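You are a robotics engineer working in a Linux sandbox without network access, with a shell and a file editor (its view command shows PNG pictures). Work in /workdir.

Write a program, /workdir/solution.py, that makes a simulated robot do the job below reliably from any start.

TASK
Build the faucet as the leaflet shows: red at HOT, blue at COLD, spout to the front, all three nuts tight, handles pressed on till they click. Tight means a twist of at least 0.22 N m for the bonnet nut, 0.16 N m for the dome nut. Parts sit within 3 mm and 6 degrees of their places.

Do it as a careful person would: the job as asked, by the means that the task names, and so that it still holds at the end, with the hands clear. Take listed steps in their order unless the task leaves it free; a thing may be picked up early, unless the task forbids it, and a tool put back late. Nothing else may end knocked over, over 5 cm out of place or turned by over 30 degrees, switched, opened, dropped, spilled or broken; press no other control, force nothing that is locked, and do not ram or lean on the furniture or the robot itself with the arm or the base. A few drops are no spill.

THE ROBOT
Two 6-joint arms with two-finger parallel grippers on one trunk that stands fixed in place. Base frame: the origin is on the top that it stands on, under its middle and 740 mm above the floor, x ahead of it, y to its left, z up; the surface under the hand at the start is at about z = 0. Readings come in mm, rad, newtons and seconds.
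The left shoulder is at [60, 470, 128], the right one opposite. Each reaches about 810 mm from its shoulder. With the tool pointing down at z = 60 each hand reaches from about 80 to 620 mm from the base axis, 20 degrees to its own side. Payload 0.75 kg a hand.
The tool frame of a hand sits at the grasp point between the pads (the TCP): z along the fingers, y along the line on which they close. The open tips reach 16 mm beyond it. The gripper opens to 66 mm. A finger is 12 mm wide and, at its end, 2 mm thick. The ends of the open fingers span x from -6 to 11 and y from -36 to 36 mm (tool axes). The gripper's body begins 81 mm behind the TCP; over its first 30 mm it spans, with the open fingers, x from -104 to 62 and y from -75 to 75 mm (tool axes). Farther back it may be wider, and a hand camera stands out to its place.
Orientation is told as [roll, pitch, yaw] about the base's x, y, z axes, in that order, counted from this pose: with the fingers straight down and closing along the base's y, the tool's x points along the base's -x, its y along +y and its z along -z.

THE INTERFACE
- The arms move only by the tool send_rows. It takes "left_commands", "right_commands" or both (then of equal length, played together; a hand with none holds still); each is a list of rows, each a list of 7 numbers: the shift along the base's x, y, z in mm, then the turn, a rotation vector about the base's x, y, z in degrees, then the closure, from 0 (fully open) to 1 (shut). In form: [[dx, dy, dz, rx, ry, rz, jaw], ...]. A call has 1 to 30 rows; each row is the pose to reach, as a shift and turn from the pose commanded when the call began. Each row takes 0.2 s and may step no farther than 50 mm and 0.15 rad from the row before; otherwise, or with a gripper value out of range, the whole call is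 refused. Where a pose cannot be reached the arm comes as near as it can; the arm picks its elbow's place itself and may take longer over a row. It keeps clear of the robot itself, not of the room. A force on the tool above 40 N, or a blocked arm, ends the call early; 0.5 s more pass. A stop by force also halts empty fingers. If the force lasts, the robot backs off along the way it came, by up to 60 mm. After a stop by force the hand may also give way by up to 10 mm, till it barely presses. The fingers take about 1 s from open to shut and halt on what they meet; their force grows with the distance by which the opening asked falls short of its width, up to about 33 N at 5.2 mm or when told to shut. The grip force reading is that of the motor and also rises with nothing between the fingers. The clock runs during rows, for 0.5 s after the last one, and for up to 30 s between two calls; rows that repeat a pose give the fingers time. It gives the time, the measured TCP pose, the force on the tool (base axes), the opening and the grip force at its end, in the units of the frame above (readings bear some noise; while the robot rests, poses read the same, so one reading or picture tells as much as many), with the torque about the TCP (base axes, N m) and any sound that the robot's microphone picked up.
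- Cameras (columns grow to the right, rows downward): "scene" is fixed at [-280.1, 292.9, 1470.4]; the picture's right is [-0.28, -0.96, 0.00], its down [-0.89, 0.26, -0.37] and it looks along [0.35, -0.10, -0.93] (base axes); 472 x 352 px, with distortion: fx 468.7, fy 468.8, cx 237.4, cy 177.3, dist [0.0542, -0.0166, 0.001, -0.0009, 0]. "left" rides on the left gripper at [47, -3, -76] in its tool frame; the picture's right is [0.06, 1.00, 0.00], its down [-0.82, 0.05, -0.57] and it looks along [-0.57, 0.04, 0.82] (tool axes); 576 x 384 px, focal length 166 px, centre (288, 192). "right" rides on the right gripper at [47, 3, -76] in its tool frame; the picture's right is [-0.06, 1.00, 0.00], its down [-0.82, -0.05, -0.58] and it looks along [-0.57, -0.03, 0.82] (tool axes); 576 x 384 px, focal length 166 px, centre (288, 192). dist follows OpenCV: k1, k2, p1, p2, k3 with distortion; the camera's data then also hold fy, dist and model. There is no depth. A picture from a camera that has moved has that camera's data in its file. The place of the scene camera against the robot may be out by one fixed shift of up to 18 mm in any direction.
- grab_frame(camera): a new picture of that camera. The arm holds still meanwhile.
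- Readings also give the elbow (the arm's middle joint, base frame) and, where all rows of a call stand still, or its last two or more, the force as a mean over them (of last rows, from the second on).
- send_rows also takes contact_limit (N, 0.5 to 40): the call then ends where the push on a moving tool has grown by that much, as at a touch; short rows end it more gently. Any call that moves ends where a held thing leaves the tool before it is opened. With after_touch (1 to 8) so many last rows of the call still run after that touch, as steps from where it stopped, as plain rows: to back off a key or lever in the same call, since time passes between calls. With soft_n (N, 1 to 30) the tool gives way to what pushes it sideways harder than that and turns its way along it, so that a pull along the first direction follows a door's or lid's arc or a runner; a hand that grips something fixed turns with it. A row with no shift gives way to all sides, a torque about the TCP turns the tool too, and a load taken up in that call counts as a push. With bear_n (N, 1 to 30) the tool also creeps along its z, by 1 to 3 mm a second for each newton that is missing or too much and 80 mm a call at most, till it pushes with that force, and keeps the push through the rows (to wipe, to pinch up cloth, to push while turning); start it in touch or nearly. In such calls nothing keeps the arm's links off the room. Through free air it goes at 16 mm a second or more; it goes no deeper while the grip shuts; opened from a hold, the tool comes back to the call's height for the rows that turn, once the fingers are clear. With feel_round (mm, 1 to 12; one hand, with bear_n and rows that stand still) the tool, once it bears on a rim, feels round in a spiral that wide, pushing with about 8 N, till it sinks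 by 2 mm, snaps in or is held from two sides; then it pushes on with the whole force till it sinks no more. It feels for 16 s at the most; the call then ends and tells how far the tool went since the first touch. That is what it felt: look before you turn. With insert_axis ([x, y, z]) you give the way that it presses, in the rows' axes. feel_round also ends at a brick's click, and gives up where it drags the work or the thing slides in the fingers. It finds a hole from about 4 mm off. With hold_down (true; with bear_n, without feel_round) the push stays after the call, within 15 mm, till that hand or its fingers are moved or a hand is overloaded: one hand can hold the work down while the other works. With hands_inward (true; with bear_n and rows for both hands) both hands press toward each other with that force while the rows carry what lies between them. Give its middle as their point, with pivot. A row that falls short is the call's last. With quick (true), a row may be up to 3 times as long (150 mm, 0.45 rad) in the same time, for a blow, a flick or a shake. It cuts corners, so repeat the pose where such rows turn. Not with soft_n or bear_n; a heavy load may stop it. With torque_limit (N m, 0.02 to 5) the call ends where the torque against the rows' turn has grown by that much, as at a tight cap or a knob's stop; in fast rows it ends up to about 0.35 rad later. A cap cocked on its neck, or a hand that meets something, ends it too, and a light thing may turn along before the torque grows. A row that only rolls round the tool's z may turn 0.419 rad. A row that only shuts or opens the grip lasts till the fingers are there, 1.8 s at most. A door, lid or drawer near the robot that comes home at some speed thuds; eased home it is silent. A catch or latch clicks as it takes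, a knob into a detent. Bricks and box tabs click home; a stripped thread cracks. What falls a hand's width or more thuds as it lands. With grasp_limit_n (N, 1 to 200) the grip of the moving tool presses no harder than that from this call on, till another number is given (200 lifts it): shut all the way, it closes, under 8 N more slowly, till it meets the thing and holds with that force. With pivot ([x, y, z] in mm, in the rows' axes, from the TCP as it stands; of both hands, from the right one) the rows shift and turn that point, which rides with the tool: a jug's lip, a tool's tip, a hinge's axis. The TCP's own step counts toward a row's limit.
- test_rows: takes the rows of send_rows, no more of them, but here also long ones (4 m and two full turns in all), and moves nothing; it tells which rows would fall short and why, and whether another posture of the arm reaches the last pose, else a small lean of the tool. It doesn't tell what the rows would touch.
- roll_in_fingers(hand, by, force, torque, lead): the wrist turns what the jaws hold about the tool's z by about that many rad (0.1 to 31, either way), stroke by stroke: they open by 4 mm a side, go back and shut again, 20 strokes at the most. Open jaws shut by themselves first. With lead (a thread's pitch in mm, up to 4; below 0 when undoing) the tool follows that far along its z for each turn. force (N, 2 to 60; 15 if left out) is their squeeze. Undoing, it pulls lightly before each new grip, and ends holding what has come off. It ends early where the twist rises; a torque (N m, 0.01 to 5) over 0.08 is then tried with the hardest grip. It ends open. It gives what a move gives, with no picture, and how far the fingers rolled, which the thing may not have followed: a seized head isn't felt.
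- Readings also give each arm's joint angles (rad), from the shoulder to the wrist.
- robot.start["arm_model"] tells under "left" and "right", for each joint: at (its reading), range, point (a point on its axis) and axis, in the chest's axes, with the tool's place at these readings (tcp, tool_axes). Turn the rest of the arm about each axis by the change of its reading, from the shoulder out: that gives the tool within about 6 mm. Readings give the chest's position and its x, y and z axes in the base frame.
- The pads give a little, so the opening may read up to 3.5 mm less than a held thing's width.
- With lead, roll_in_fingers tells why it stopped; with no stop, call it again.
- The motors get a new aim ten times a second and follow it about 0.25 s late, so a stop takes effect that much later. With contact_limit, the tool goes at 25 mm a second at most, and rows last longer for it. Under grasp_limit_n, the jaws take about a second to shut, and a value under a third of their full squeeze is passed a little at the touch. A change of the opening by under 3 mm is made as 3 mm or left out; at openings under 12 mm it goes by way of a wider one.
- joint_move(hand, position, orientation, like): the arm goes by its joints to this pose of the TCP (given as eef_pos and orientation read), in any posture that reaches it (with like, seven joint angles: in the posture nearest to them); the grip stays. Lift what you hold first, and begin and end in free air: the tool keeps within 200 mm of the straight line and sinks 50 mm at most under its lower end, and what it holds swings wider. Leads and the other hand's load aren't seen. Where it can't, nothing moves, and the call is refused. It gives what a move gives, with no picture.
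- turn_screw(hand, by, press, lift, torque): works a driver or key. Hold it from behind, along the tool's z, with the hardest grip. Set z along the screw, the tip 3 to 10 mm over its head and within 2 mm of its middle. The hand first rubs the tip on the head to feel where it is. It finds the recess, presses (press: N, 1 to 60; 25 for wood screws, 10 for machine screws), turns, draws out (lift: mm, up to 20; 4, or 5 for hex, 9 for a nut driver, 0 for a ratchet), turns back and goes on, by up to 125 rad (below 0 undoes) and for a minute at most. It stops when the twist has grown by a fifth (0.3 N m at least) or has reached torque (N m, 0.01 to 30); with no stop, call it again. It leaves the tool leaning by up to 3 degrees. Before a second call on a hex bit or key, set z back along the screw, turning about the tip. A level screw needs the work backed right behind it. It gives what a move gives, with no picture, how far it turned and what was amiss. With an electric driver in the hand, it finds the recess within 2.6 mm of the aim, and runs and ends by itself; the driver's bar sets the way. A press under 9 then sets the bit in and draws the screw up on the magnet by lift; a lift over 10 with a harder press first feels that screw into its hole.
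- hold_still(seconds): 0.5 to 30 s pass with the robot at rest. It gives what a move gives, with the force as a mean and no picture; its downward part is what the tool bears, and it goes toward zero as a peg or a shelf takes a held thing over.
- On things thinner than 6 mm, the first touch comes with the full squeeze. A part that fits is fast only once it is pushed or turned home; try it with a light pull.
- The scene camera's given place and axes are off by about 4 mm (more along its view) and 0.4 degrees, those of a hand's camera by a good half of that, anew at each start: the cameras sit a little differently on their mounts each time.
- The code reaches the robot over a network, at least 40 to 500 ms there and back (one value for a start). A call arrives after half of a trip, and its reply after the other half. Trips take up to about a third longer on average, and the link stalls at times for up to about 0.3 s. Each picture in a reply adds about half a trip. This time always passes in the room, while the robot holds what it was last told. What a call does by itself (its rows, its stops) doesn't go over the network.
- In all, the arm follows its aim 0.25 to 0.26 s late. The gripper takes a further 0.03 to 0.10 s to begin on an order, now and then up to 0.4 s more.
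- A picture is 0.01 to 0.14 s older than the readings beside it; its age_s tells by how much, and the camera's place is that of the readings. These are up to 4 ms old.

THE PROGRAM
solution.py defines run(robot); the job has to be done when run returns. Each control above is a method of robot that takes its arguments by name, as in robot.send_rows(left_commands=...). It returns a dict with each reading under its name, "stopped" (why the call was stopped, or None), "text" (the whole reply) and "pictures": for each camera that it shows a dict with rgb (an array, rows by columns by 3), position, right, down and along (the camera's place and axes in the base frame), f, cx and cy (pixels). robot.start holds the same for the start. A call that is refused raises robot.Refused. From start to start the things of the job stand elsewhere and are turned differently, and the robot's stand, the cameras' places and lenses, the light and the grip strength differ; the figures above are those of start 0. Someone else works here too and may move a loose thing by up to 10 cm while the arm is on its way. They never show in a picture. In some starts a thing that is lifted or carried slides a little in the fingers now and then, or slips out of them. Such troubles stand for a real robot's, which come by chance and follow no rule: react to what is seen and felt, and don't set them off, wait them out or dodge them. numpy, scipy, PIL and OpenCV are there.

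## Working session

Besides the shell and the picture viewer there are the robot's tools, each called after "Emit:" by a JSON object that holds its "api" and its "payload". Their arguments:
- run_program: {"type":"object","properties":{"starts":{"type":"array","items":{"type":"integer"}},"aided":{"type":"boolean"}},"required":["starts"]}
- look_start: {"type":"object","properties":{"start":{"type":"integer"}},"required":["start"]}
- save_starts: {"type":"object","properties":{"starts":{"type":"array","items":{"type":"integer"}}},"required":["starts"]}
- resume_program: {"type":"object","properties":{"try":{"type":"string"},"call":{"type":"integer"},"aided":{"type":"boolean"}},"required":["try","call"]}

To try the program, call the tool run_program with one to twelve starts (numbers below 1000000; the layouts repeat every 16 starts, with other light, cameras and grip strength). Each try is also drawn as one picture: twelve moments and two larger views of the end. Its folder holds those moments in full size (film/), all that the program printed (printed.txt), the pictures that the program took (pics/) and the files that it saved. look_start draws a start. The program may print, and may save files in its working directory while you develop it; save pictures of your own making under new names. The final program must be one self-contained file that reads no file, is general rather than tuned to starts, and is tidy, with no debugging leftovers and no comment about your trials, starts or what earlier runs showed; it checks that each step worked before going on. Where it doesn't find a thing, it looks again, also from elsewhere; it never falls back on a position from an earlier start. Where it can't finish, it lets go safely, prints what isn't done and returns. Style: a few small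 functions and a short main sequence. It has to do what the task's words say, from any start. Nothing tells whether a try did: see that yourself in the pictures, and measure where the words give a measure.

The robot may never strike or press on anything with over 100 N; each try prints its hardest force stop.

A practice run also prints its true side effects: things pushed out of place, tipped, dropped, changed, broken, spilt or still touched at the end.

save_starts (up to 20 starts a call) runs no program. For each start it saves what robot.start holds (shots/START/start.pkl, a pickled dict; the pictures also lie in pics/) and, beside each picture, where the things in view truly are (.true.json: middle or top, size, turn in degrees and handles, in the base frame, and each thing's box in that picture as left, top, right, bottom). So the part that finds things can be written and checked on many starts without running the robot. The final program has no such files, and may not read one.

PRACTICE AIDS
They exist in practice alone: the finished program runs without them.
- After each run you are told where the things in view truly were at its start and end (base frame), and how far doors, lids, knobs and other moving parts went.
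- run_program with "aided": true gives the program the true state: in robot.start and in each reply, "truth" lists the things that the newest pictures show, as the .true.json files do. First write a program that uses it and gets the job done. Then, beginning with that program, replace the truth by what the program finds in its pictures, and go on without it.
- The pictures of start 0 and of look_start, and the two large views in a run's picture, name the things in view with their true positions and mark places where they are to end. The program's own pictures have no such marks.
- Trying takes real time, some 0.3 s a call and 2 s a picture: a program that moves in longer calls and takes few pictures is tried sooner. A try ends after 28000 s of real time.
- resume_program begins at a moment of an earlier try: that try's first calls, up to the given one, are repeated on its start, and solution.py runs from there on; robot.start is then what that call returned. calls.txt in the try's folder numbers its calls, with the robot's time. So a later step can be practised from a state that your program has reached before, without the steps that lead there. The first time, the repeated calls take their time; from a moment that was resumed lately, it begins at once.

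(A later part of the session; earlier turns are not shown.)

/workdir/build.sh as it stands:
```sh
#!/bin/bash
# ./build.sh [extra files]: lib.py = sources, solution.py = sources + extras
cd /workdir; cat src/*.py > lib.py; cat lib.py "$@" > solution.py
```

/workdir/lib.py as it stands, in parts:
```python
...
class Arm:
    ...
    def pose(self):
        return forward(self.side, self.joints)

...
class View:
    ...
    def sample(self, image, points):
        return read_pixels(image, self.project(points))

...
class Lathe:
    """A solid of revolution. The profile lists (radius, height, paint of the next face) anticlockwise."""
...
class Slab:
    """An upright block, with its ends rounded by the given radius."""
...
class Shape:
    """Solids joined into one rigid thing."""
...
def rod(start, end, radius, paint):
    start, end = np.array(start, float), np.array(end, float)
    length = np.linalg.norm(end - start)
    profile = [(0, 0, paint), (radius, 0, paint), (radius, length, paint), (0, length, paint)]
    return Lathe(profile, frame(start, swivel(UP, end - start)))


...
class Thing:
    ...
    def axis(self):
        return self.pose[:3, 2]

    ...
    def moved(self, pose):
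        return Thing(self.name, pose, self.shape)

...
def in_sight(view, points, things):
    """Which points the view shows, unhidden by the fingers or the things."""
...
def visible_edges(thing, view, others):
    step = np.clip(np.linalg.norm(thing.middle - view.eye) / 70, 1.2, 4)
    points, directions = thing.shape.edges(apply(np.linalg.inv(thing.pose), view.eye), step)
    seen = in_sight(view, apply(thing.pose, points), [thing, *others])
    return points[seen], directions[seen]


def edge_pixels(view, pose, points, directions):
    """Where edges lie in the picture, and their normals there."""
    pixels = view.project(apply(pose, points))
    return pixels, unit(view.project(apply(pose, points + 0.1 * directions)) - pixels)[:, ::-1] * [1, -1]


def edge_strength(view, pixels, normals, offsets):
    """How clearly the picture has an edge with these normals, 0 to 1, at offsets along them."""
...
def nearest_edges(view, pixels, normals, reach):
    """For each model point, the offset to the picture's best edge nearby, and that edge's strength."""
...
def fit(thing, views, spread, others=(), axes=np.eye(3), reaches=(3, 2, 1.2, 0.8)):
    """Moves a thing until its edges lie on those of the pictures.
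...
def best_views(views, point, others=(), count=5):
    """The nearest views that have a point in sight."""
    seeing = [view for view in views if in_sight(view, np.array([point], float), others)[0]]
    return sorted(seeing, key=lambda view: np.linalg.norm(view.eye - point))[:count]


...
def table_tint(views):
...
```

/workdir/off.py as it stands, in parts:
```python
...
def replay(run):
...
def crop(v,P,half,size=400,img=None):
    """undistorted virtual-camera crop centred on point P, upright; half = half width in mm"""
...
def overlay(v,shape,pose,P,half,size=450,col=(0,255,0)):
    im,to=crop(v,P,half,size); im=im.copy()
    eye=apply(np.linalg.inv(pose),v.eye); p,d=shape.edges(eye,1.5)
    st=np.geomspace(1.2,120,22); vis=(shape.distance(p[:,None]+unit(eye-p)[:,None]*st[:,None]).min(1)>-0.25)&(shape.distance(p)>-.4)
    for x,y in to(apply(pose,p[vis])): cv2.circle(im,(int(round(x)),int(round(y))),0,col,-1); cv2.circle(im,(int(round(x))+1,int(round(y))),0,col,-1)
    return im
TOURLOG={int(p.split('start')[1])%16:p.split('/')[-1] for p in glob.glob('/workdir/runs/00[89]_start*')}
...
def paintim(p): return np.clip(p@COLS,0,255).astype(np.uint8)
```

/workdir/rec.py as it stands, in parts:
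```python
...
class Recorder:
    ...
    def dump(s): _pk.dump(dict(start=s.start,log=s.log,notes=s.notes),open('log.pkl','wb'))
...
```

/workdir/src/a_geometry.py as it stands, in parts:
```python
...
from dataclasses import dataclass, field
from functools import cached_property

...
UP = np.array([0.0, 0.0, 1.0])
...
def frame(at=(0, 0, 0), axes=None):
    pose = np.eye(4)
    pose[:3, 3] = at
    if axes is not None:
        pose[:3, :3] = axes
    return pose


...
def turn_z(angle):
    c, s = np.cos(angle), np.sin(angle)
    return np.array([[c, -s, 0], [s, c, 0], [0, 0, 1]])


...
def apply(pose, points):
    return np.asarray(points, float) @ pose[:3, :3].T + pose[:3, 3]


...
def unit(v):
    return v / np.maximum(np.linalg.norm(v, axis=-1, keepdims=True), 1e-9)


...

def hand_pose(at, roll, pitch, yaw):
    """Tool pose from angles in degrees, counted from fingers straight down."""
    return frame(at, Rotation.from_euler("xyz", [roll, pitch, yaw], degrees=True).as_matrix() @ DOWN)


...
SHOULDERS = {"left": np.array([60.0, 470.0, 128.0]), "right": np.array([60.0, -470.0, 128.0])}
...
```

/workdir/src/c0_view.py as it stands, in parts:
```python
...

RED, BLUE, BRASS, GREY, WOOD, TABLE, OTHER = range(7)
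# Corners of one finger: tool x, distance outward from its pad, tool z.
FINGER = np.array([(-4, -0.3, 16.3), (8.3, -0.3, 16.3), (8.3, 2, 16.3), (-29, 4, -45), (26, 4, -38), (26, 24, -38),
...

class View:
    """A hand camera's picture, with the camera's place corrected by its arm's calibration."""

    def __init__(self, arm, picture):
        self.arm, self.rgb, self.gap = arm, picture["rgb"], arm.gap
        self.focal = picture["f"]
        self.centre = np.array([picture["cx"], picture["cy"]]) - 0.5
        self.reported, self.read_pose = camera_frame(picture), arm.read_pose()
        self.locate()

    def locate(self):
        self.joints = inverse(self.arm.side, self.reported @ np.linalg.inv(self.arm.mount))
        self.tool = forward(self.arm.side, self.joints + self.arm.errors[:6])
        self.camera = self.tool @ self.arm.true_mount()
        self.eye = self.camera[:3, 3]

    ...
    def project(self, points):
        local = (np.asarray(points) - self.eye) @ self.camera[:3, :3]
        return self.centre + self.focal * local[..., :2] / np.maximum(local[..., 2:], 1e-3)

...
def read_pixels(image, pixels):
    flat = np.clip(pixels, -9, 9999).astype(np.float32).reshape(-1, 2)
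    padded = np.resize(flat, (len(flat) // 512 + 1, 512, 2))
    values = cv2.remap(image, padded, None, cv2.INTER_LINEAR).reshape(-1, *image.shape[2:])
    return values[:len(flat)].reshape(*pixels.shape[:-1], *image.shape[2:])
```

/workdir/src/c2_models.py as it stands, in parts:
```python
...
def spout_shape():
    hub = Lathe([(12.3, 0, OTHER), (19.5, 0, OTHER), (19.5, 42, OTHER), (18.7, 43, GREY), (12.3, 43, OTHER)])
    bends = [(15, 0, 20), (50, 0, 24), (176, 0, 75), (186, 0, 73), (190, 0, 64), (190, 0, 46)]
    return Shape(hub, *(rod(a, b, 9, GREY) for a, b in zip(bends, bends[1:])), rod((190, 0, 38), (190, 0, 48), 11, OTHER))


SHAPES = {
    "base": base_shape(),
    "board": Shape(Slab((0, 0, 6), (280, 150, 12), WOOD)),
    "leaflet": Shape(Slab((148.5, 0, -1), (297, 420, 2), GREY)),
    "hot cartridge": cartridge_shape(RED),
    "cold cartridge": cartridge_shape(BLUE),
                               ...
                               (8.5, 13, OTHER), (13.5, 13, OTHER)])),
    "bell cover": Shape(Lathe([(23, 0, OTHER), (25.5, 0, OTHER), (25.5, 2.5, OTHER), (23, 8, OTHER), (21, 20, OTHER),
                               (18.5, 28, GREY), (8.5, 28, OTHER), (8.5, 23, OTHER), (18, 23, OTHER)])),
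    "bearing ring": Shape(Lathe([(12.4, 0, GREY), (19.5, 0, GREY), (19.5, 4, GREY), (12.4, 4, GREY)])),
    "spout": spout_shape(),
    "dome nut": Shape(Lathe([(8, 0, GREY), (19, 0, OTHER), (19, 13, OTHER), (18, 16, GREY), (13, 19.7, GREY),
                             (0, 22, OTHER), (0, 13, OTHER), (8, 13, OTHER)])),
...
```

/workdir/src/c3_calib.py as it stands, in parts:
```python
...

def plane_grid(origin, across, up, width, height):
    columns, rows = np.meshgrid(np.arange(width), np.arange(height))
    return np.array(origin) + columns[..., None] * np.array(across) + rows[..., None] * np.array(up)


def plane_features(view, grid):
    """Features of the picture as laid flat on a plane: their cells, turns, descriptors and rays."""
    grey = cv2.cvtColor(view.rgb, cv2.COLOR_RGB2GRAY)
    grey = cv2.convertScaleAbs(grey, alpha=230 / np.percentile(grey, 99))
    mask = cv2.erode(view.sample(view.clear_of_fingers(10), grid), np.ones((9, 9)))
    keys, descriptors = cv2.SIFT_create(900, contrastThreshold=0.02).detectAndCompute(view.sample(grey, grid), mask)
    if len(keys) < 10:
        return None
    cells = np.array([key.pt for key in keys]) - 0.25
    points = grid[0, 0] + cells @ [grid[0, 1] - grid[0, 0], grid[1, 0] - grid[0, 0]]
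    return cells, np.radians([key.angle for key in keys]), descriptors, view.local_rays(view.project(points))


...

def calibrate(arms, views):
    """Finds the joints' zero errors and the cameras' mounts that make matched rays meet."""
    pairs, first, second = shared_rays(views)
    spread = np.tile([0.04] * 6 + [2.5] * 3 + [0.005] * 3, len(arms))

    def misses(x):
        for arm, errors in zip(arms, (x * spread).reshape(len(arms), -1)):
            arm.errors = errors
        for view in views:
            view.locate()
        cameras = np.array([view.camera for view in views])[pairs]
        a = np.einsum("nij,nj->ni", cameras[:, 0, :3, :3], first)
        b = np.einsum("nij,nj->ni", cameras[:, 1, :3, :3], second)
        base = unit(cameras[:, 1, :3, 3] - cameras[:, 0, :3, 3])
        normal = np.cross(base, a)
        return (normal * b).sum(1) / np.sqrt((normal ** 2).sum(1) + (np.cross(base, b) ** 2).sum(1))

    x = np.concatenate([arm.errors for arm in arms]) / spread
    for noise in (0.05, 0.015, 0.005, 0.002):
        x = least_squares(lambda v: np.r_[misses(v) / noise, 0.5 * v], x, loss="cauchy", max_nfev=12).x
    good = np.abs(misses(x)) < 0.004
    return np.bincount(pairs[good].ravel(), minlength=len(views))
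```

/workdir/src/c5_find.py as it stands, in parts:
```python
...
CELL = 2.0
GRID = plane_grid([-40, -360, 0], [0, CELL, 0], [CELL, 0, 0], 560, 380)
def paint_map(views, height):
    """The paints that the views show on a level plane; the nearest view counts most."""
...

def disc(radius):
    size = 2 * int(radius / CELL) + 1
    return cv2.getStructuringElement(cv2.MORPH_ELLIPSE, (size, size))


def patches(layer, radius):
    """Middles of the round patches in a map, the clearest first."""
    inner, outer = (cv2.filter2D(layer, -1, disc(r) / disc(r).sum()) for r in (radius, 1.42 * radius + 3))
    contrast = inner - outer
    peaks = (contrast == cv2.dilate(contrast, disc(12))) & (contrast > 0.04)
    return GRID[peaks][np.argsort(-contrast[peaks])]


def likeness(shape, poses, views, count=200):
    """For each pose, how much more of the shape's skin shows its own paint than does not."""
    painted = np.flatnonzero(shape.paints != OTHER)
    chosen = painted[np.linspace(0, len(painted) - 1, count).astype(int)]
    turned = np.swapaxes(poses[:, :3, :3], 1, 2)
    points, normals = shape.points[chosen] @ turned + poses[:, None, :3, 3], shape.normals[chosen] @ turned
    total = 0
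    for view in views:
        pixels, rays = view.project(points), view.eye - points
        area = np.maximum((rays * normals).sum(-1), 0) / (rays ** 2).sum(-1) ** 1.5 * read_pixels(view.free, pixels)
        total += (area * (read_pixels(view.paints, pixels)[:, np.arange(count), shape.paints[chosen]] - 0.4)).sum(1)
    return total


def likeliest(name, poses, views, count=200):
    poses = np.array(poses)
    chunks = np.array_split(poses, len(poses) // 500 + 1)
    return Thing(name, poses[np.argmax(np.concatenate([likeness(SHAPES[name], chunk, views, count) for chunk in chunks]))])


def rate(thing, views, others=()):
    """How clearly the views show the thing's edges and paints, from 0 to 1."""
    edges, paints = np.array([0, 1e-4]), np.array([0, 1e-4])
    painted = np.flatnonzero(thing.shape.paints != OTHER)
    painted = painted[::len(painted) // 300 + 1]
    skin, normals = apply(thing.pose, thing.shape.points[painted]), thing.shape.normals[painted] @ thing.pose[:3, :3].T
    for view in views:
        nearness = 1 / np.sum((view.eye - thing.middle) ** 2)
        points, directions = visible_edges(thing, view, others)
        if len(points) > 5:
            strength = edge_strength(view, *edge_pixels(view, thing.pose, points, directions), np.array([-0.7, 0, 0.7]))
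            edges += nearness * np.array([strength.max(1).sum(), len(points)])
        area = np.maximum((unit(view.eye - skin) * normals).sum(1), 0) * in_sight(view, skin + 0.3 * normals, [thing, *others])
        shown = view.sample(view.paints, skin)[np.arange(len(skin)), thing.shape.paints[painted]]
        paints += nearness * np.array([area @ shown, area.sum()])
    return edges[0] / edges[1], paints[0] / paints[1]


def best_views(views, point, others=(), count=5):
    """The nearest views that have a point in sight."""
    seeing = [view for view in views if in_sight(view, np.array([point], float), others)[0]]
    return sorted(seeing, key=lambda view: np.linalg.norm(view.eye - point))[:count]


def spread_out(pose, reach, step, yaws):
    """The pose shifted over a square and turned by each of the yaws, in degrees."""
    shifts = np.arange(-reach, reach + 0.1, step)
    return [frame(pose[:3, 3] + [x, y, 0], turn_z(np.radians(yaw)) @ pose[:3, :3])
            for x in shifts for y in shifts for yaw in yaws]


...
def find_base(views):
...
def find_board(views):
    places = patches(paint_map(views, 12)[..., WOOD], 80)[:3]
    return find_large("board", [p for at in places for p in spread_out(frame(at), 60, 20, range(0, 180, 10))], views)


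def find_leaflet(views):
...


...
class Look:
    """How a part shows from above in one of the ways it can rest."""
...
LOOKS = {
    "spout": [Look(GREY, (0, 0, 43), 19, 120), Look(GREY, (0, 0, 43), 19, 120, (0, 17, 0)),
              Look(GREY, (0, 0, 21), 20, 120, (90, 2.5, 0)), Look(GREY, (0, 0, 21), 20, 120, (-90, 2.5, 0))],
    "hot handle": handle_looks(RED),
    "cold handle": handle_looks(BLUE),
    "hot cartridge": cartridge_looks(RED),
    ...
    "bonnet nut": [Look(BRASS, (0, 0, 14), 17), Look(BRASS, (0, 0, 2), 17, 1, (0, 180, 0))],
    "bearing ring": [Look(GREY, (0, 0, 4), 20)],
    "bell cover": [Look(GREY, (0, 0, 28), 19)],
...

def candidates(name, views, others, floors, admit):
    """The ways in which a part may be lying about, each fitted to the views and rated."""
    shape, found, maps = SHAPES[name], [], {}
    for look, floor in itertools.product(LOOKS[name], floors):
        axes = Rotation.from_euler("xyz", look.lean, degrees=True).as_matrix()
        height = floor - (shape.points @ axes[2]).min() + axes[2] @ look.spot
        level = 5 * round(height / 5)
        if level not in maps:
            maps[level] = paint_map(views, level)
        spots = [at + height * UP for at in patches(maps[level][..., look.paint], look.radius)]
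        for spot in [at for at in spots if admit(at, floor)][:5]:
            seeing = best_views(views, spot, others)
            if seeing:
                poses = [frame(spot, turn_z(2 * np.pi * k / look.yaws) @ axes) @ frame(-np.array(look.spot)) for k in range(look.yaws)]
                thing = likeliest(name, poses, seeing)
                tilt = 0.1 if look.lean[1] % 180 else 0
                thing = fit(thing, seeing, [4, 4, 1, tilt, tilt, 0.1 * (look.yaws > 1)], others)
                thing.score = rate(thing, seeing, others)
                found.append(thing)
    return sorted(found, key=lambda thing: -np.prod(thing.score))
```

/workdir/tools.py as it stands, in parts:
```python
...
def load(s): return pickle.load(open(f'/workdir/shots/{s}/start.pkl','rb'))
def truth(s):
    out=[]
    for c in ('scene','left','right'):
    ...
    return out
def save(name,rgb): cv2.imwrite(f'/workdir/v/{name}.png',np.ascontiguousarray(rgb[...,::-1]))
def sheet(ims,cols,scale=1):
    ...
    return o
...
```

```bash
cd /workdir && rm -f .gitignore; mkdir -p bak; cp -r src bak/src0; mv src/c3_calib.py src/c6_calib.py && python - <<'E'
p='/workdir/src/c6_calib.py'; s=open(p).read()
i=s.index('def plane_grid'); j=s.index('def plane_features')
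grid=s[i:j]; s=s[:i]+s[j:]
s=s[:s.index('def calibrate')]+'''def edge_marks(view, pose, points, directions, reach):
    """Model points, where the picture has them, and the edges' normals scaled by their clearness."""
    pixels, normals = edge_pixels(view, pose, points, directions)
    miss, weight = nearest_edges(view, pixels, normals, reach)
    return points, pixels + miss[:, None] * normals, normals * weight[:, None]


def model_marks(views, things, reach):
    """Edge marks of the things and of the fingers, with the numbers of their views and bodies."""
    sides = [(a * [1, s, 1], (b - a) * [1, s, 1]) for a, b in zip(FINGER_OUTLINE, FINGER_OUTLINE[1:]) for s in (-1, 1)]
    fingers = np.array([(start + t * side, unit(side)) for start, side in sides for t in (0.2, 0.4, 0.6, 0.8)])
    marks = []
    for i, view in enumerate(views):
        marks.append((np.tile([i, len(things) + i], (len(fingers), 1)), *edge_marks(view, view.tool, *fingers.swapaxes(0, 1), reach)))
        for k, thing in enumerate(things):
            points, directions = visible_edges(thing, view, [other for other in things if other is not thing])
            if len(points) > 20 and np.linalg.norm(thing.middle - view.eye) < 500:
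                chosen = slice(None, None, len(points) // int(thing.shape.size / 2 + 10) + 1)
                marks.append((np.tile([i, k], (len(points[chosen]), 1)),
                              *edge_marks(view, thing.pose, points[chosen], directions[chosen], reach)))
    return [np.concatenate(column) for column in zip(*marks)]


def calibrate(arms, views, matches, things=(), stages=((0.05, 4), (0.015, 3), (0.005, 2), (0.002, 1))):
    """Finds the joints' zero errors and the cameras' mounts that make matched rays meet and models fit.

    The things stay at their heights; they are returned as shifted and turned."""
    pairs, first, second = matches
    spread = np.r_[np.tile([0.04] * 6 + [2.5] * 3 + [0.003] * 3, 2), np.tile([20, 20, 0.1], len(things))]
    focals, centres = np.array([[view.focal] for view in views]), np.array([view.centre for view in views])

    def apply_guess(x):
        values = x * spread
        for arm, errors in zip(arms, values[:24].reshape(2, -1)):
            arm.errors = errors
        for view in views:
            view.locate()
        return [thing.moved(frame(thing.at + [dx, dy, 0], turn_z(yaw) @ thing.pose[:3, :3]))
                for thing, (dx, dy, yaw) in zip(things, values[24:].reshape(-1, 3))]

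    def misses(x, noise, reach, numbers, points, pixels, normals):
        bodies = np.array([thing.pose for thing in apply_guess(x)] + [view.tool for view in views])
        cameras = np.array([view.camera for view in views])
        a, b = (np.einsum("nij,nj->ni", cameras[k, :3, :3], rays) for k, rays in zip(pairs.T, (first, second)))
        base = unit(cameras[pairs[:, 1], :3, 3] - cameras[pairs[:, 0], :3, 3])
        normal = np.cross(base, a)
        apart = (normal * b).sum(1) / np.sqrt((normal ** 2).sum(1) + (np.cross(base, b) ** 2).sum(1))
        local = (np.linalg.inv(cameras)[:, None] @ bodies)[numbers[:, 0], numbers[:, 1]]
        local = np.einsum("nij,nj->ni", local[:, :3, :3], points) + local[:, :3, 3]
        seen = centres[numbers[:, 0]] + focals[numbers[:, 0]] * local[:, :2] / local[:, 2:]
        return np.r_[apart / noise, ((seen - pixels) * normals).sum(1) / (0.5 * reach), 0.5 * x]

    x = np.r_[arms[0].errors, arms[1].errors, np.zeros(3 * len(things))] / spread
    for noise, reach in stages:
        marks = model_marks(views, apply_guess(x), reach)
        x = least_squares(misses, x, loss="cauchy", max_nfev=8, args=(noise, reach, *marks)).x
    return apply_guess(x)


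'''
open(p,'w').write(s)
p='/workdir/src/a_geometry.py'; s=open(p).read()
s=s.replace("def hand_pose(",grid+"def hand_pose(")
open(p,'w').write(s)
p='/workdir/src/c0_view.py'; s=open(p).read()
s=s.replace('''

class View:''','''# The outline that an open finger shows to its hand's camera, in the tool frame.
FINGER_OUTLINE = np.array([(19.72, 55.4, -38), (8.55, 33.33, 15.38), (-1.13, 32.95, 14.5), (-19.04, 37.52, -40)])


class View:''',1)
open(p,'w').write(s)
E
./build.sh; (./py /tmp/cal.py 0 1 2 3 4 5 6 7 > /tmp/o1 2>&1 & ./py /tmp/cal.py 8 9 10 11 12 13 14 15 > /tmp/o2 2>&1; wait); cat /tmp/o1 /tmp/o2
```

```text
0 mean [-0.1 -0.9 -0.9] sd [1.9 1.1 0.9] maxz 2.2 -> mean [-0.1 -0.9  0.2] sd [2.  1.1 1. ] maxz 2.1 5 1
1 mean [ 1.4 -3.1  3. ] sd [1.1 0.6 1.3] maxz 6.0 -> mean [ 2.  -2.9  0.9] sd [1.2 0.6 0.9] maxz 3.0 5 1
2 mean [1.7 1.8 5.6] sd [1.5 1.1 3.6] maxz 10.2 -> mean [2.4 2.6 2.5] sd [1.5 1.6 2.1] maxz 6.9 4 1
3 mean [-1.3 -1.3  1.3] sd [0.4 0.3 0.9] maxz 2.6 -> mean [-1.2 -1.1  0.4] sd [0.3 0.3 0.8] maxz 1.7 4 1
4 mean [-1.1  1.1  4.1] sd [0.7 0.4 0.9] maxz 5.6 -> mean [-0.3  1.6  1. ] sd [0.7 0.4 0.7] maxz 2.0 6 2
5 mean [-0.1  0.9  0.1] sd [0.9 0.6 1. ] maxz 2.0 -> mean [0.  0.9 0.7] sd [0.9 0.5 0.8] maxz 1.6 5 1
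6 mean [1.7 4.8 1.4] sd [1.3 0.9 1.2] maxz 3.6 -> mean [2.  5.2 0.3] sd [1.3 0.8 1.1] maxz 2.4 4 1
7 mean [1.4 6.2 1.4] sd [3.7 1.9 1.4] maxz 3.6 -> mean [1.4 6.3 0.2] sd [3.7 1.9 1.4] maxz 2.2 4 2
8 mean [ 0.5 -1.3  2.6] sd [0.6 0.6 1. ] maxz 4.4 -> mean [ 0.9 -0.7  0.5] sd [0.5 0.7 1. ] maxz 2.4 5 2
9 mean [-7.9  0.4 -0.4] sd [1.  1.5 0.8] maxz 1.7 -> mean [-8.   0.5  0.8] sd [1.  1.3 0.8] maxz 2.4 5 1
10 mean [ 2.3 -0.8  1.3] sd [0.3 0.4 0.7] maxz 2.4 -> mean [ 2.4 -0.8  0.6] sd [0.3 0.4 0.6] maxz 1.6 5 1
11 mean [ 6.3 -3.1  1.5] sd [2.2 1.5 0.4] maxz 2.4 -> mean [ 6.6 -3.2  0.7] sd [2.2 1.5 0.5] maxz 1.5 5 1
12 mean [0.4 0.  3.7] sd [0.3 0.6 1.3] maxz 5.6 -> mean [0.9 0.4 1.2] sd [0.4 0.6 1.1] maxz 3.1 5 2
13 mean [-0.2 -4.   1.9] sd [2.5 1.9 0.6] maxz 2.7 -> mean [ 0.2 -4.2  1. ] sd [2.4 1.9 0.7] maxz 2.0 4 1
14 mean [-0.3  0.6  0.4] sd [1.  1.  0.9] maxz 1.7 -> mean [-0.3  0.3  0.6] sd [1.  0.9 0.9] maxz 2.0 5 1
15 mean [-0.2 -0.1  3. ] sd [0.8 1.3 1.1] maxz 4.8 -> mean [0.2 0.1 0.4] sd [0.6 1.1 0.7] maxz 1.7 5 2
```

```bash
cd /workdir && mkdir -p cal && cp /tmp/cal*.pkl cal/ && cat >> off.py <<'E'
def tourviews(s):
    D,arms,views=replay(TOURLOG[s])
    for a,(e,m) in zip((arms['left'],arms['right']),pickle.load(open(f'/workdir/cal/cal{s}.pkl','rb'))): a.errors=e; a.mount=m
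    for v in views: v.locate()
    return arms,views
E
cat > /tmp/b.py <<'E'
from off import *
ims=[]
for s,P,half in ((0,(338,621,16),150),(9,(344,464,55),150),(2,(171,122,14),50),(4,(338,313,9),50)):
    arms,views=tourviews(s)
    vs=best_views(views,np.array(P,float))[:3]
    for v in vs:
        ims.append(crop(v,P,half,260)[0]); ims.append(crop(v,P,half,260,paintim(v.paints))[0])
save('a',sheet(ims,6))
E
./py /tmp/b.py
```

```text
(no output)
```

View /workdir/v/a.png

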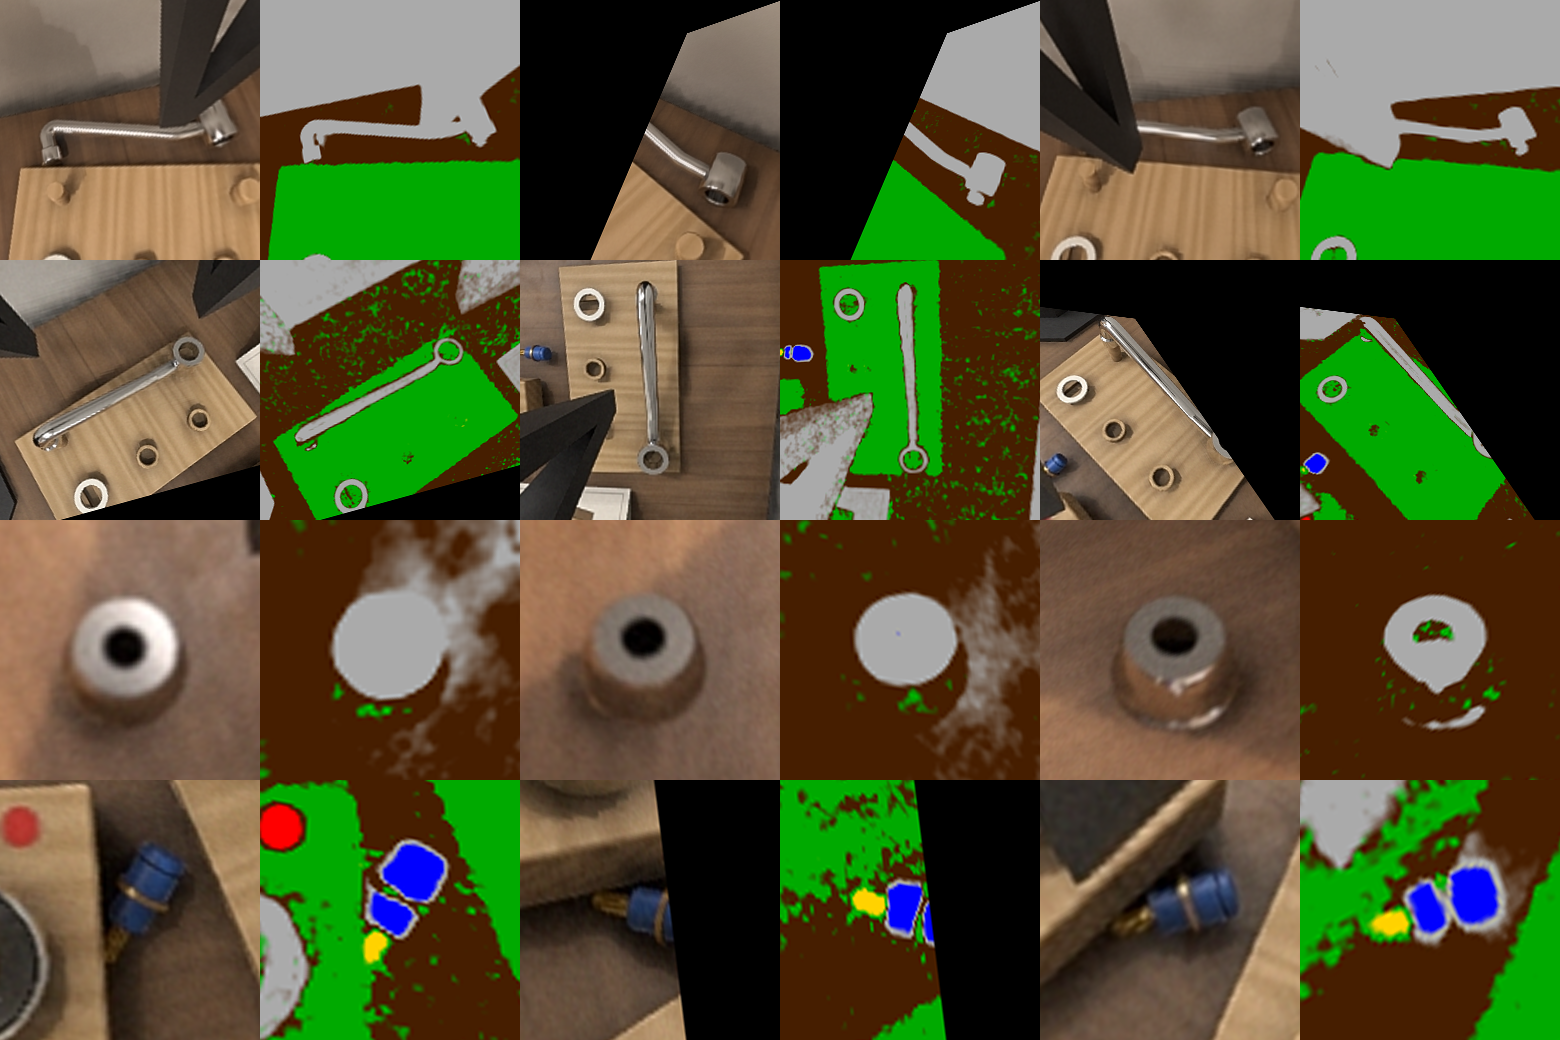

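```bash
cd /workdir && cat > /tmp/b.py <<'E'
from off import *
ims=[]
arms,views=tourviews(5)
foot=Shape(Lathe([(0,0,0),(105,0,0),(105,20,0),(50,20,0),(50,170,0),(0,170,0)]))
mast=Shape(Lathe([(0,0,0),(48,0,0),(48,30,0),(35,30,0),(35,120,0),(22,120,0),(22,400,0),(0,400,0)]))
for sh,P,half in ((foot,(60,470,0),170),(foot,(60,-470,0),170),(mast,(0,0,0),200)):
    c=np.array(P)+[0,0,70 if sh is foot else 150]
    vs=best_views(views,c)[:3]
    for v in vs: ims.append(cv2.convertScaleAbs(overlay(v,sh,frame(P),c,half,330),alpha=1.6))
save('a',sheet(ims,3))
E
./py /tmp/b.py
```

```text
(no output)
```

View /workdir/v/a.png

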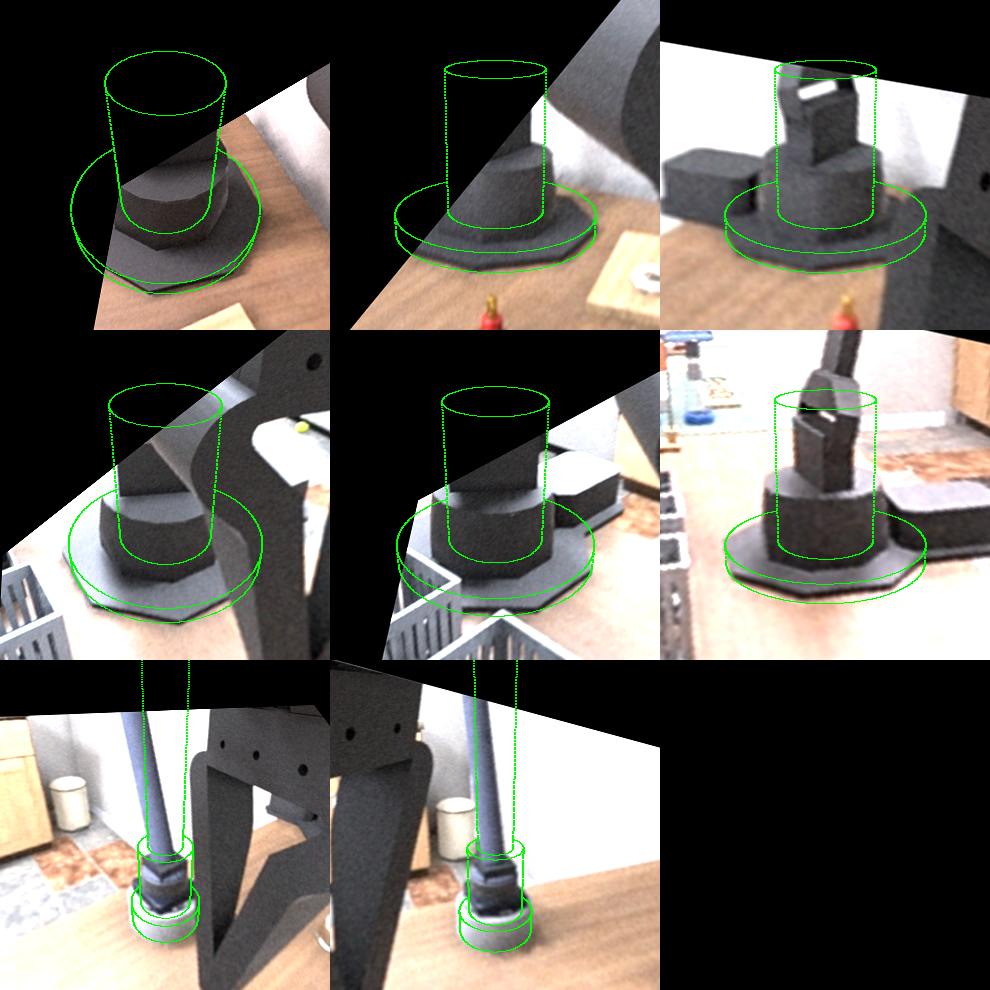

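```bash
cd /workdir && cat > /tmp/b.py <<'E'
from off import *
ims=[]
for s in (5,13):
  arms,views=tourviews(s)
  best=[]
  for x in range(-150,151,5):
    for y in range(-150,151,5):
        P=np.array([0,0,90])+np.linspace(0.15,1,12)[:,None]*[x,y,400]; sc=[]
        for v in views:
            m=v.sample(v.free,P)>0
            if m.sum()>2:
                t=v.sample(v.logs,P)[m]; sc+=list(np.clip(t[:,2]-t[:,0]+(v.arm.table_tint[0]-v.arm.table_tint[1])-0.55,-.1,.1))
        best.append((np.sum(sc),x,y))
  print(sorted(best)[-4:])
  _,x,y=max(best); sh=Shape(rod((0,0,90),(x,y,490),17,0)); c=np.array([x/2,y/2,220])
  for v in best_views(views,c)[:4]: ims.append(cv2.convertScaleAbs(overlay(v,sh,np.eye(4),c,260,300),alpha=1.5))
save('a',sheet(ims,4))
E
./py /tmp/b.py
```

```text
[(np.float32(0.3190031), -115, -35), (np.float32(0.3190956), -105, -35), (np.float32(0.3226757), -115, -30), (np.float32(0.3261032), -110, -35)]
[(np.float32(0.107342064), -145, -25), (np.float32(0.111670315), -145, -20), (np.float32(0.113978684), -140, -25), (np.float32(0.124979794), -150, -20)]
```

View /workdir/v/a.png

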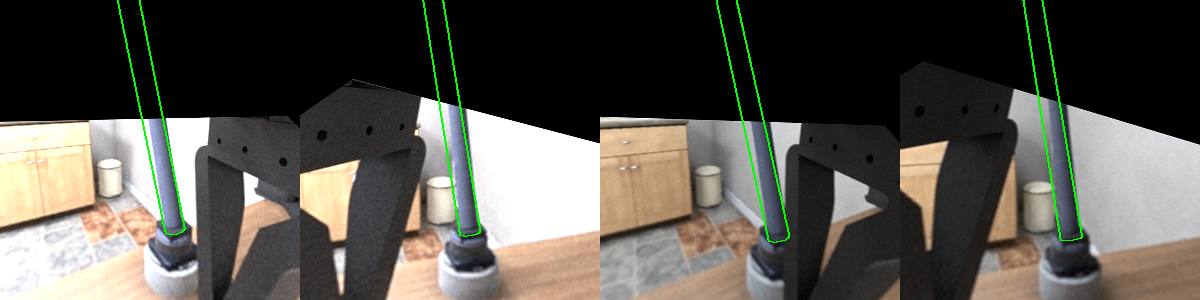

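```bash
cd /workdir && python - <<'E'
p='src/c0_view.py'; s=open(p).read()
s=s.replace("RED, BLUE, BRASS, GREY, WOOD, TABLE, OTHER = range(7)","RED, BLUE, BRASS, GREY, WOOD, TABLE, OTHER = range(7)\nCHROME = GREY + 6")
open(p,'w').write(s)
p='src/c2_models.py'; s=open(p).read()
s=s.replace('''hub = Lathe([(12.3, 0, OTHER), (19.5, 0, OTHER), (19.5, 42, OTHER), (18.7, 43, GREY), (12.3, 43, OTHER)])''','''hub = Lathe([(12.3, 0, CHROME), (19.5, 0, CHROME), (19.5, 43, CHROME), (12.3, 43, OTHER)])''')
s=s.replace("rod(a, b, 9, GREY)","rod(a, b, 9, CHROME)").replace("(190, 0, 48), 11, OTHER)","(190, 0, 48), 11, CHROME)")
s=s.replace('''Lathe([(23, 0, OTHER), (25.5, 0, OTHER), (25.5, 2.5, OTHER), (23, 8, OTHER), (21, 20, OTHER),
                               (18.5, 28, GREY),''','''Lathe([(23, 0, CHROME), (25.5, 0, CHROME), (25.5, 2.5, CHROME), (23, 8, CHROME), (21, 20, CHROME),
                               (18.5, 28, CHROME),''')
s=s.replace("[(8, 0, GREY), (19, 0, OTHER), (19, 13, OTHER), (18, 16, GREY), (13, 19.7, GREY),","[(8, 0, CHROME), (19, 0, CHROME), (19, 13, CHROME), (18, 16, GREY), (13, 19.7, GREY),")
s=s.replace('''    "board": Shape(Slab((0, 0, 6), (280, 150, 12), WOOD)),''','''    "board": Shape(Slab((0, 0, 6), (280, 150, 12), WOOD)),''')
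open(p,'w').write(s)

p='src/c5_find.py'; s=open(p).read()
i=s.index('def likeness'); j=s.index('def likeliest')
s=s[:i]+'''def painted_skin(shape, poses, count):
    """Points of the skin whose paint is known, in each pose, with their normals and paints."""
    painted = np.flatnonzero(shape.paints != OTHER)
    chosen = painted[(np.arange(count) * 0.618 % 1 * len(painted)).astype(int)]
    turned = np.swapaxes(poses[:, :3, :3], 1, 2)
    return shape.points[chosen] @ turned + poses[:, None, :3, 3], shape.normals[chosen] @ turned, shape.paints[chosen]


def paint_shown(view, points, normals, paints):
    """How large each skin point is in the view, and how much it has its paint. Chrome is grey where it mirrors the room."""
    pixels, rays = view.project(points), view.eye - points
    distance = np.linalg.norm(rays, axis=-1)
    facing = (rays * normals).sum(-1) / distance
    telling = (paints != CHROME) | (2 * facing * normals[..., 2] - rays[..., 2] / distance > 0.1)
    size = np.maximum(facing, 0) * telling * read_pixels(view.free, pixels) / distance ** 2
    return size, read_pixels(view.paints, pixels)[:, np.arange(len(paints)), paints % 6]


def likeness(shape, poses, views, count):
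    """For each pose, how much more of the shape's skin shows its own paint than does not."""
    skin = painted_skin(shape, poses, count)
    return sum((size * (shown - 0.4)).sum(1) for size, shown in (paint_shown(view, *skin) for view in views))


'''+s[j:]
i=s.index('def rate'); j=s.index('def best_views')
s=s[:i]+'''def rate(thing, views, others=()):
    """How clearly the views show the thing's edges and its paints, each from 0 to 1."""
    edges, paints = np.array([0, 1e-5]), np.array([0, 1e-5])
    skin = painted_skin(thing.shape, thing.pose[None], 400)
    for view in views:
        points, directions = visible_edges(thing, view, others)
        if len(points) > 5:
            strength = edge_strength(view, *edge_pixels(view, thing.pose, points, directions), np.array([-0.7, 0, 0.7]))
            edges += np.array([strength.max(1).sum(), len(points)]) / np.sum((view.eye - thing.middle) ** 2)
        size, shown = paint_shown(view, *skin)
        size = size[0] * in_sight(view, skin[0][0] + 0.3 * skin[1][0], [thing, *others])
        paints += [size @ shown[0], size.sum()]
    return edges[0] / edges[1], paints[0] / paints[1]


'''+s[j:]
s=s[:s.index('def candidates')]
s=s.replace("Look(GREY, (0, 0, 21), 20, 120, (90, 2.5, 0)), Look(GREY, (0, 0, 21), 20, 120, (-90, 2.5, 0))","Look(GREY, (0, 0, 21), 20, 120, (90, 2.5, 0)), Look(GREY, (0, 0, 21), 20, 120, (-90, 2.5, 0))")
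open(p,'w').write(s)
E
cat > src/c7_world.py <<'E'
# ------------------------------------------------------------------- world

BOARD_TOP, CLUTTER_HEIGHT = 12.0, 105.0


class Hull:
    """A convex obstacle: what lies behind all of its planes, each given by a point and a normal."""

    def __init__(self, *planes):
        self.normals = unit(np.array([normal for _, normal in planes], float))
        self.levels = np.array([np.dot(point, normal) for (point, _), normal in zip(planes, self.normals)])

    def distance(self, points):
        return (points @ self.normals.T - self.levels).max(-1)


class Clutter:
    """Unknown things on the table, taken as columns over their footprints."""

    def __init__(self, footprint):
        inside, outside = (cv2.distanceTransform(m, cv2.DIST_L2, 5) for m in (footprint, 1 - footprint))
        self.field = CELL * (outside - inside)

    def distance(self, points):
        row, column = (np.clip((points[..., k] - GRID[0, 0, k]) / CELL + 0.5, 0, self.field.shape[k] - 1).astype(int) for k in (0, 1))
        return np.maximum(self.field[row, column], points[..., 2] - CLUTTER_HEIGHT)


def robot_body():
    foot = Shape(Lathe([(0, 0, OTHER), (105, 0, OTHER), (105, 10, OTHER), (68, 10, OTHER), (68, 85, OTHER),
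                        (50, 85, OTHER), (50, 170, OTHER), (0, 170, OTHER)]))
    mast = Shape(rod((0, 0, 0), (0, 0, 35), 50, OTHER), rod((0, 0, 0), (0, 0, 105), 40, OTHER),
                 rod((0, 0, 90), (-80, -10, 550), 28, OTHER))
    return [Thing("mast", np.eye(4), mast)] + [Thing("foot", frame(at * [1, 1, 0]), foot) for at in SHOULDERS.values()]


def leaflet_stand(leaflet):
    """The space under the leaflet and its back leaf."""
    across, normal = leaflet.pose[:3, 1], leaflet.axis
    ridge = apply(leaflet.pose, [297, 0, 0])
    return Hull((ridge, normal), (ridge, unit(normal * [-1, -1, 0]) + [0, 0, 0.2]), (ridge, UP),
                (ridge + 212 * across, across), (ridge - 212 * across, -across))


def bare_map(views):
    """Where some view shows bare table or wood."""
    shown = [view.sample(view.paints[..., WOOD:].sum(-1) * view.free, GRID) for view in views]
    return np.max([cv2.blur(layer, (5, 5)) for layer in shown], axis=0) > 0.8


def find_wall(bare):
    """The wall along the table's left edge, if there is one within reach."""
    rows = (GRID[:, 0, 0] > 200) & (GRID[:, 0, 0] < 560)
    x, y = GRID[rows, 0, 0], (bare[rows] * GRID[rows, :, 1]).max(1) + 3
    slope = np.median((y[60:] - y[:-60]) / (x[60:] - x[:-60]))
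    return Hull(((0, np.median(y - slope * x), 0), (slope, -1, 0)))


class World:
    """What is known of the table and the things on it."""

    def __init__(self, views, base, board):
        self.base, self.board, self.leaflet = base, board, find_leaflet(views)
        self.loose, self.mounted = [], []
        bare = bare_map(views)
        self.fixed = [find_wall(bare), leaflet_stand(self.leaflet), *robot_body()]
        known = np.min([thing.distance(GRID + 5 * UP) for thing in (*self.fixed, base)], axis=0) < 15
        footprint = ~bare & ~known & (paint_map(views, 0)[..., WOOD:].sum(-1) < 0.5)
        self.fixed.append(Clutter(cv2.morphologyEx(footprint.astype(np.uint8), cv2.MORPH_OPEN, disc(16))))

    def things(self, but=None):
        return [thing for thing in (self.base, self.board, self.leaflet, *self.loose, *self.mounted) if thing is not but]

    def depth(self, points, but=None):
        """Distances of points from all that stands on the table."""
        return np.min([thing.distance(points) for thing in (*self.fixed, *self.things(but))], axis=0)

    def floors(self, name, points):
        """The heights at which a part may rest, each with a mask of the points where it may."""
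        outside = self.board.distance(points * [1, 1, 0] + 6 * UP)
        floors = [(0.0, outside > -5), (BOARD_TOP, outside < 12)]
        return floors + [(BOARD_TOP + 8, outside < 0)] * (name == "bearing ring")

    def candidates(self, name, views, but=None, near=None, reach=np.inf):
        """The ways in which a part may be lying about, each fitted to the views, the best first."""
        others, found = self.things(but), []
        for look in LOOKS[name]:
            axes = Rotation.from_euler("xyz", look.lean, degrees=True).as_matrix()
            lift = axes[2] @ look.spot - (SHAPES[name].points @ axes[2]).min()
            for k, (floor, _) in enumerate(self.floors(name, GRID[0, :1])):
                spots = patches(level_map(tuple(views), 5 * round((floor + lift) / 5))[..., look.paint], look.radius)
                spots = spots[self.floors(name, spots)[k][1]] + (floor + lift) * UP
                if near is not None:
                    spots = spots[np.linalg.norm((spots - near)[:, :2], axis=1) < reach]
                for spot in spots[self.depth(spots, but) > min(lift, look.radius) / 2][:4]:
                    poses = [frame(spot, turn_z(2 * np.pi * n / look.yaws) @ axes) @ frame(-np.array(look.spot))
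                             for n in range(look.yaws)]
                    found += self.try_poses(name, look, poses, best_views(views, spot, others), but)
        return sorted(found, key=lambda thing: -np.prod(thing.score))

    def try_poses(self, name, look, poses, views, but):
        if look.yaws > 1:
            skins = painted_skin(SHAPES[name], np.array(poses), 60)[0]
            poses = [pose for pose, depth in zip(poses, self.depth(skins, but)) if np.percentile(depth, 10) > -5]
        if not poses or not views:
            return []
        thing = likeliest(name, poses, views)
        thing = likeliest(name, spread_out(thing.pose, 6, 3, (-3, 0, 3) if look.yaws > 1 else (0,)), views, 400)
        tilt = 0.1 if look.lean[1] % 180 else 0
        thing = fit(thing, views, [3, 3, 0.3 + 15 * tilt, tilt, tilt, 0.1 * (look.yaws > 1)], self.things(but))
        thing.score = rate(thing, views, self.things(but))
        return [thing]


E
python - <<'E'
p='/workdir/src/c5_find.py'; s=open(p).read()
s=s.replace('''def disc(radius):''','''level_map = lru_cache(12)(paint_map)


def disc(radius):''')
open(p,'w').write(s)
p='/workdir/src/a_geometry.py'; s=open(p).read()
s=s.replace("import cached_property","import cached_property, lru_cache")
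open(p,'w').write(s)
E
./build.sh; cat > /tmp/det.py <<'E'
from off import *
import time,sys
tn={'spout':'swivel spout'}
ims=[]
for s in map(int,sys.argv[1:]):
    arms,views=tourviews(s); t0=time.time()
    W=World(views,find_base(views),find_board(views)); out=[]
    for name in LOOKS:
        C=W.candidates(name,views); TT=[t for t in truth(s) if t['name']==tn.get(name,name)]
        got=[]
        for c in C:
            if all(np.linalg.norm(c.middle-g.middle)>(20 if name!='spout' else 60) for g in got): got.append(c)
        n=len(TT); f=lambda c:'%d/%d'%(100*c.score[0],100*c.score[1])
        o=''.join(w[0] for w in name.split())
        for c in got[:n]:
            t=min(TT,key=lambda t:np.linalg.norm(c.middle-t['centre'])); e=np.linalg.norm(c.middle-t['centre']); tl=np.degrees(np.arccos(np.clip(c.axis[2],-1,1)))
            o+=' '+f(c)+(' ERR%.0f'%e if e>13 else '')+(' TILT%.0f/%.0f'%(tl,t['tilt']) if abs(tl-t['tilt'])>6 else '')
        if len(got)>n: o+=' ('+f(got[n])+')'
        W.loose+=got[:n]; out.append(o)
    print(s,'|'.join(out),'%.0fs'%(time.time()-t0),flush=True)
    pickle.dump([(t.name,t.pose) for t in W.things()],open(f'/workdir/cal/things{s}.pkl','wb'))
    im=paintim(paint_map(views,0))//2; d=np.min([t.distance(GRID+30*UP) for t in W.fixed],0); im[np.abs(d)<2]=(255,0,255)
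    for t in W.things():
        for p in apply(t.pose,t.shape.points[::5]):
            r,c=((p-GRID[0,0])[:2]/CELL).astype(int)
            if 0<=r<380 and 0<=c<560 and t.name!='leaflet': im[r,c]=255
    save(f'w{s}',im[::-1,::-1])
E
(./py /tmp/det.py 0 1 2 3 4 5 6 7 > /tmp/o1 2>&1 & ./py /tmp/det.py 8 9 10 11 12 13 14 15 > /tmp/o2 2>&1; wait); cat /tmp/o1 /tmp/o2; ./py -c "
from tools import *
save('a',sheet([cv2.imread(f'v/w{s}.png')[...,::-1] for s in range(16)],4,0.7))" 2>/dev/null || (echo "from tools import *
save('a',sheet([cv2.imread(f'v/w{s}.png')[...,::-1] for s in range(16)],4,0.7))" > /tmp/s.py; ./py /tmp/s.py)
```

```text
0 s 63/88 TILT83/90 (35/77)|hh 78/84 (41/26)|ch 80/92 (31/22)|hc 74/62 (48/31)|cc 69/50 (35/5)|bn 87/90 85/84 (49/93)|br 91/92 (70/65)|bc 80/96 80/93 (61/59)|dn 78/91 (83/54) 17s
1 s 67/88 (38/88)|hh 79/84 (31/21)|ch 80/91 (34/17)|hc 75/70 ERR464 TILT107/0 (70/61)|cc 66/42 (45/25)|bn 82/84 85/70 (38/43)|br 90/91 (67/76)|bc 80/98 77/93 (71/62)|dn 81/94 (78/63) 19s
2 s 66/94 (29/98)|hh 74/82 (38/25)|ch 76/89 (34/35)|hc 65/53 (48/29)|cc 55/51 (46/42)|bn 84/84 79/82|br 88/97 (63/74)|bc 78/98 78/85 ERR295 (70/90)|dn 79/98 (62/81) 19s
3 s 64/78 (37/88)|hh 76/81 (31/31)|ch 78/89 (33/17)|hc 69/55 (48/40)|cc 62/42 (40/29)|bn 81/85 81/81|br 90/84 (62/64)|bc 80/96 79/78 (51/76)|dn 77/90 (71/58) 17s
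4 s 65/88 (36/82)|hh 79/84 (36/22)|ch 81/92 (39/40)|hc 74/61 (43/23)|cc 63/68 (31/6)|bn 81/88 82/87 (29/8)|br 91/87 (62/67)|bc 76/96 80/87 (53/80)|dn 79/95 (69/59) 21s
5 s 63/94 (32/90)|hh 77/79 (28/29)|ch 79/91 (30/17)|hc 75/55 (51/38)|cc 69/46 (41/19)|bn 82/87 80/81 (20/0)|br 90/91 (63/70)|bc 83/96 79/95 (64/66)|dn 78/94 (73/68) 20s
6 s 64/88 (44/67)|hh 77/84 (48/54)|ch 82/91 (30/28)|hc 72/52 (52/31)|cc 64/51 (41/33)|bn 81/83 83/67 (38/0)|br 89/93 (43/97)|bc 79/98 75/94 (51/69)|dn 80/92 (81/56) 20s
7 s 61/82 (33/97)|hh 80/85 (30/22)|ch 80/87 (43/15)|hc 68/52 (45/39)|cc 72/41 (46/24)|bn 80/82 83/74 (30/0)|br 89/87 (67/66)|bc 80/94 75/91 (63/57)|dn 74/89 (71/64) 21s
8 s 62/64 (31/93)|hh 82/85 (32/29)|ch 81/91 (34/15)|hc 63/56|cc 53/35 (35/23)|bn 87/86 84/88|br 89/77 (69/68)|bc 75/93 80/87 (68/50)|dn 75/85 (47/95) 18s
9 s 67/76 (34/96)|hh 78/85 (32/26)|ch 81/90 (37/35)|hc 72/56 (47/36)|cc 64/70 (51/41)|bn 84/89 86/86 (23/10)|br 92/77 (65/72)|bc 80/98 79/76 (49/67)|dn 80/91 (85/44) 19s
10 s 66/78 (30/94)|hh 77/84 (29/25)|ch 79/88 (34/32)|hc 72/56 (24/18)|cc 65/59 (32/12)|bn 81/85 83/70 (19/0)|br 91/90 (68/75)|bc 78/97 76/97 (69/59)|dn 73/92 (73/63) 17s
11 s 65/83 (37/96)|hh 79/83 (37/25)|ch 80/92 (33/24)|hc 66/50 (43/29)|cc 66/54 (40/34)|bn 85/85 83/86 (25/23)|br 91/87 (66/67)|bc 80/92 79/92 (54/77)|dn 78/94 (83/50) 18s
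12 s 65/88 (34/87)|hh 79/83 (34/20)|ch 81/91 (25/21)|hc 72/57 (46/38)|cc 69/47 (34/30)|bn 84/86 88/81|br 90/93 (69/65)|bc 82/97 80/95 (65/65)|dn 78/92 (75/68) 19s
13 s 66/88 (38/98)|hh 77/79 (29/20)|ch 77/90 (34/14)|hc 70/58 (24/28)|cc 68/46 (39/29)|bn 80/81 81/68 (36/38)|br 91/91 (58/73)|bc 76/98 76/97 (54/77)|dn 76/93 (74/66) 19s
14 s 65/87 (31/91)|hh 78/82 (35/27)|ch 80/89 (41/47)|hc 67/53 (46/34)|cc 52/72 (52/40)|bn 83/87 86/70|br 90/86 (57/76)|bc 79/96 78/93 (52/72)|dn 76/92 (73/83) 21s
15 s 51/79 ERR20 TILT14/90 (34/85)|hh 80/83 (35/21)|ch 82/88 (33/22)|hc 68/50 (43/26)|cc 67/52 (34/28)|bn 86/91 87/73 (23/0)|br 90/95 (68/67)|bc 79/96 78/95 (66/63)|dn 82/94 (71/66) 18s
```

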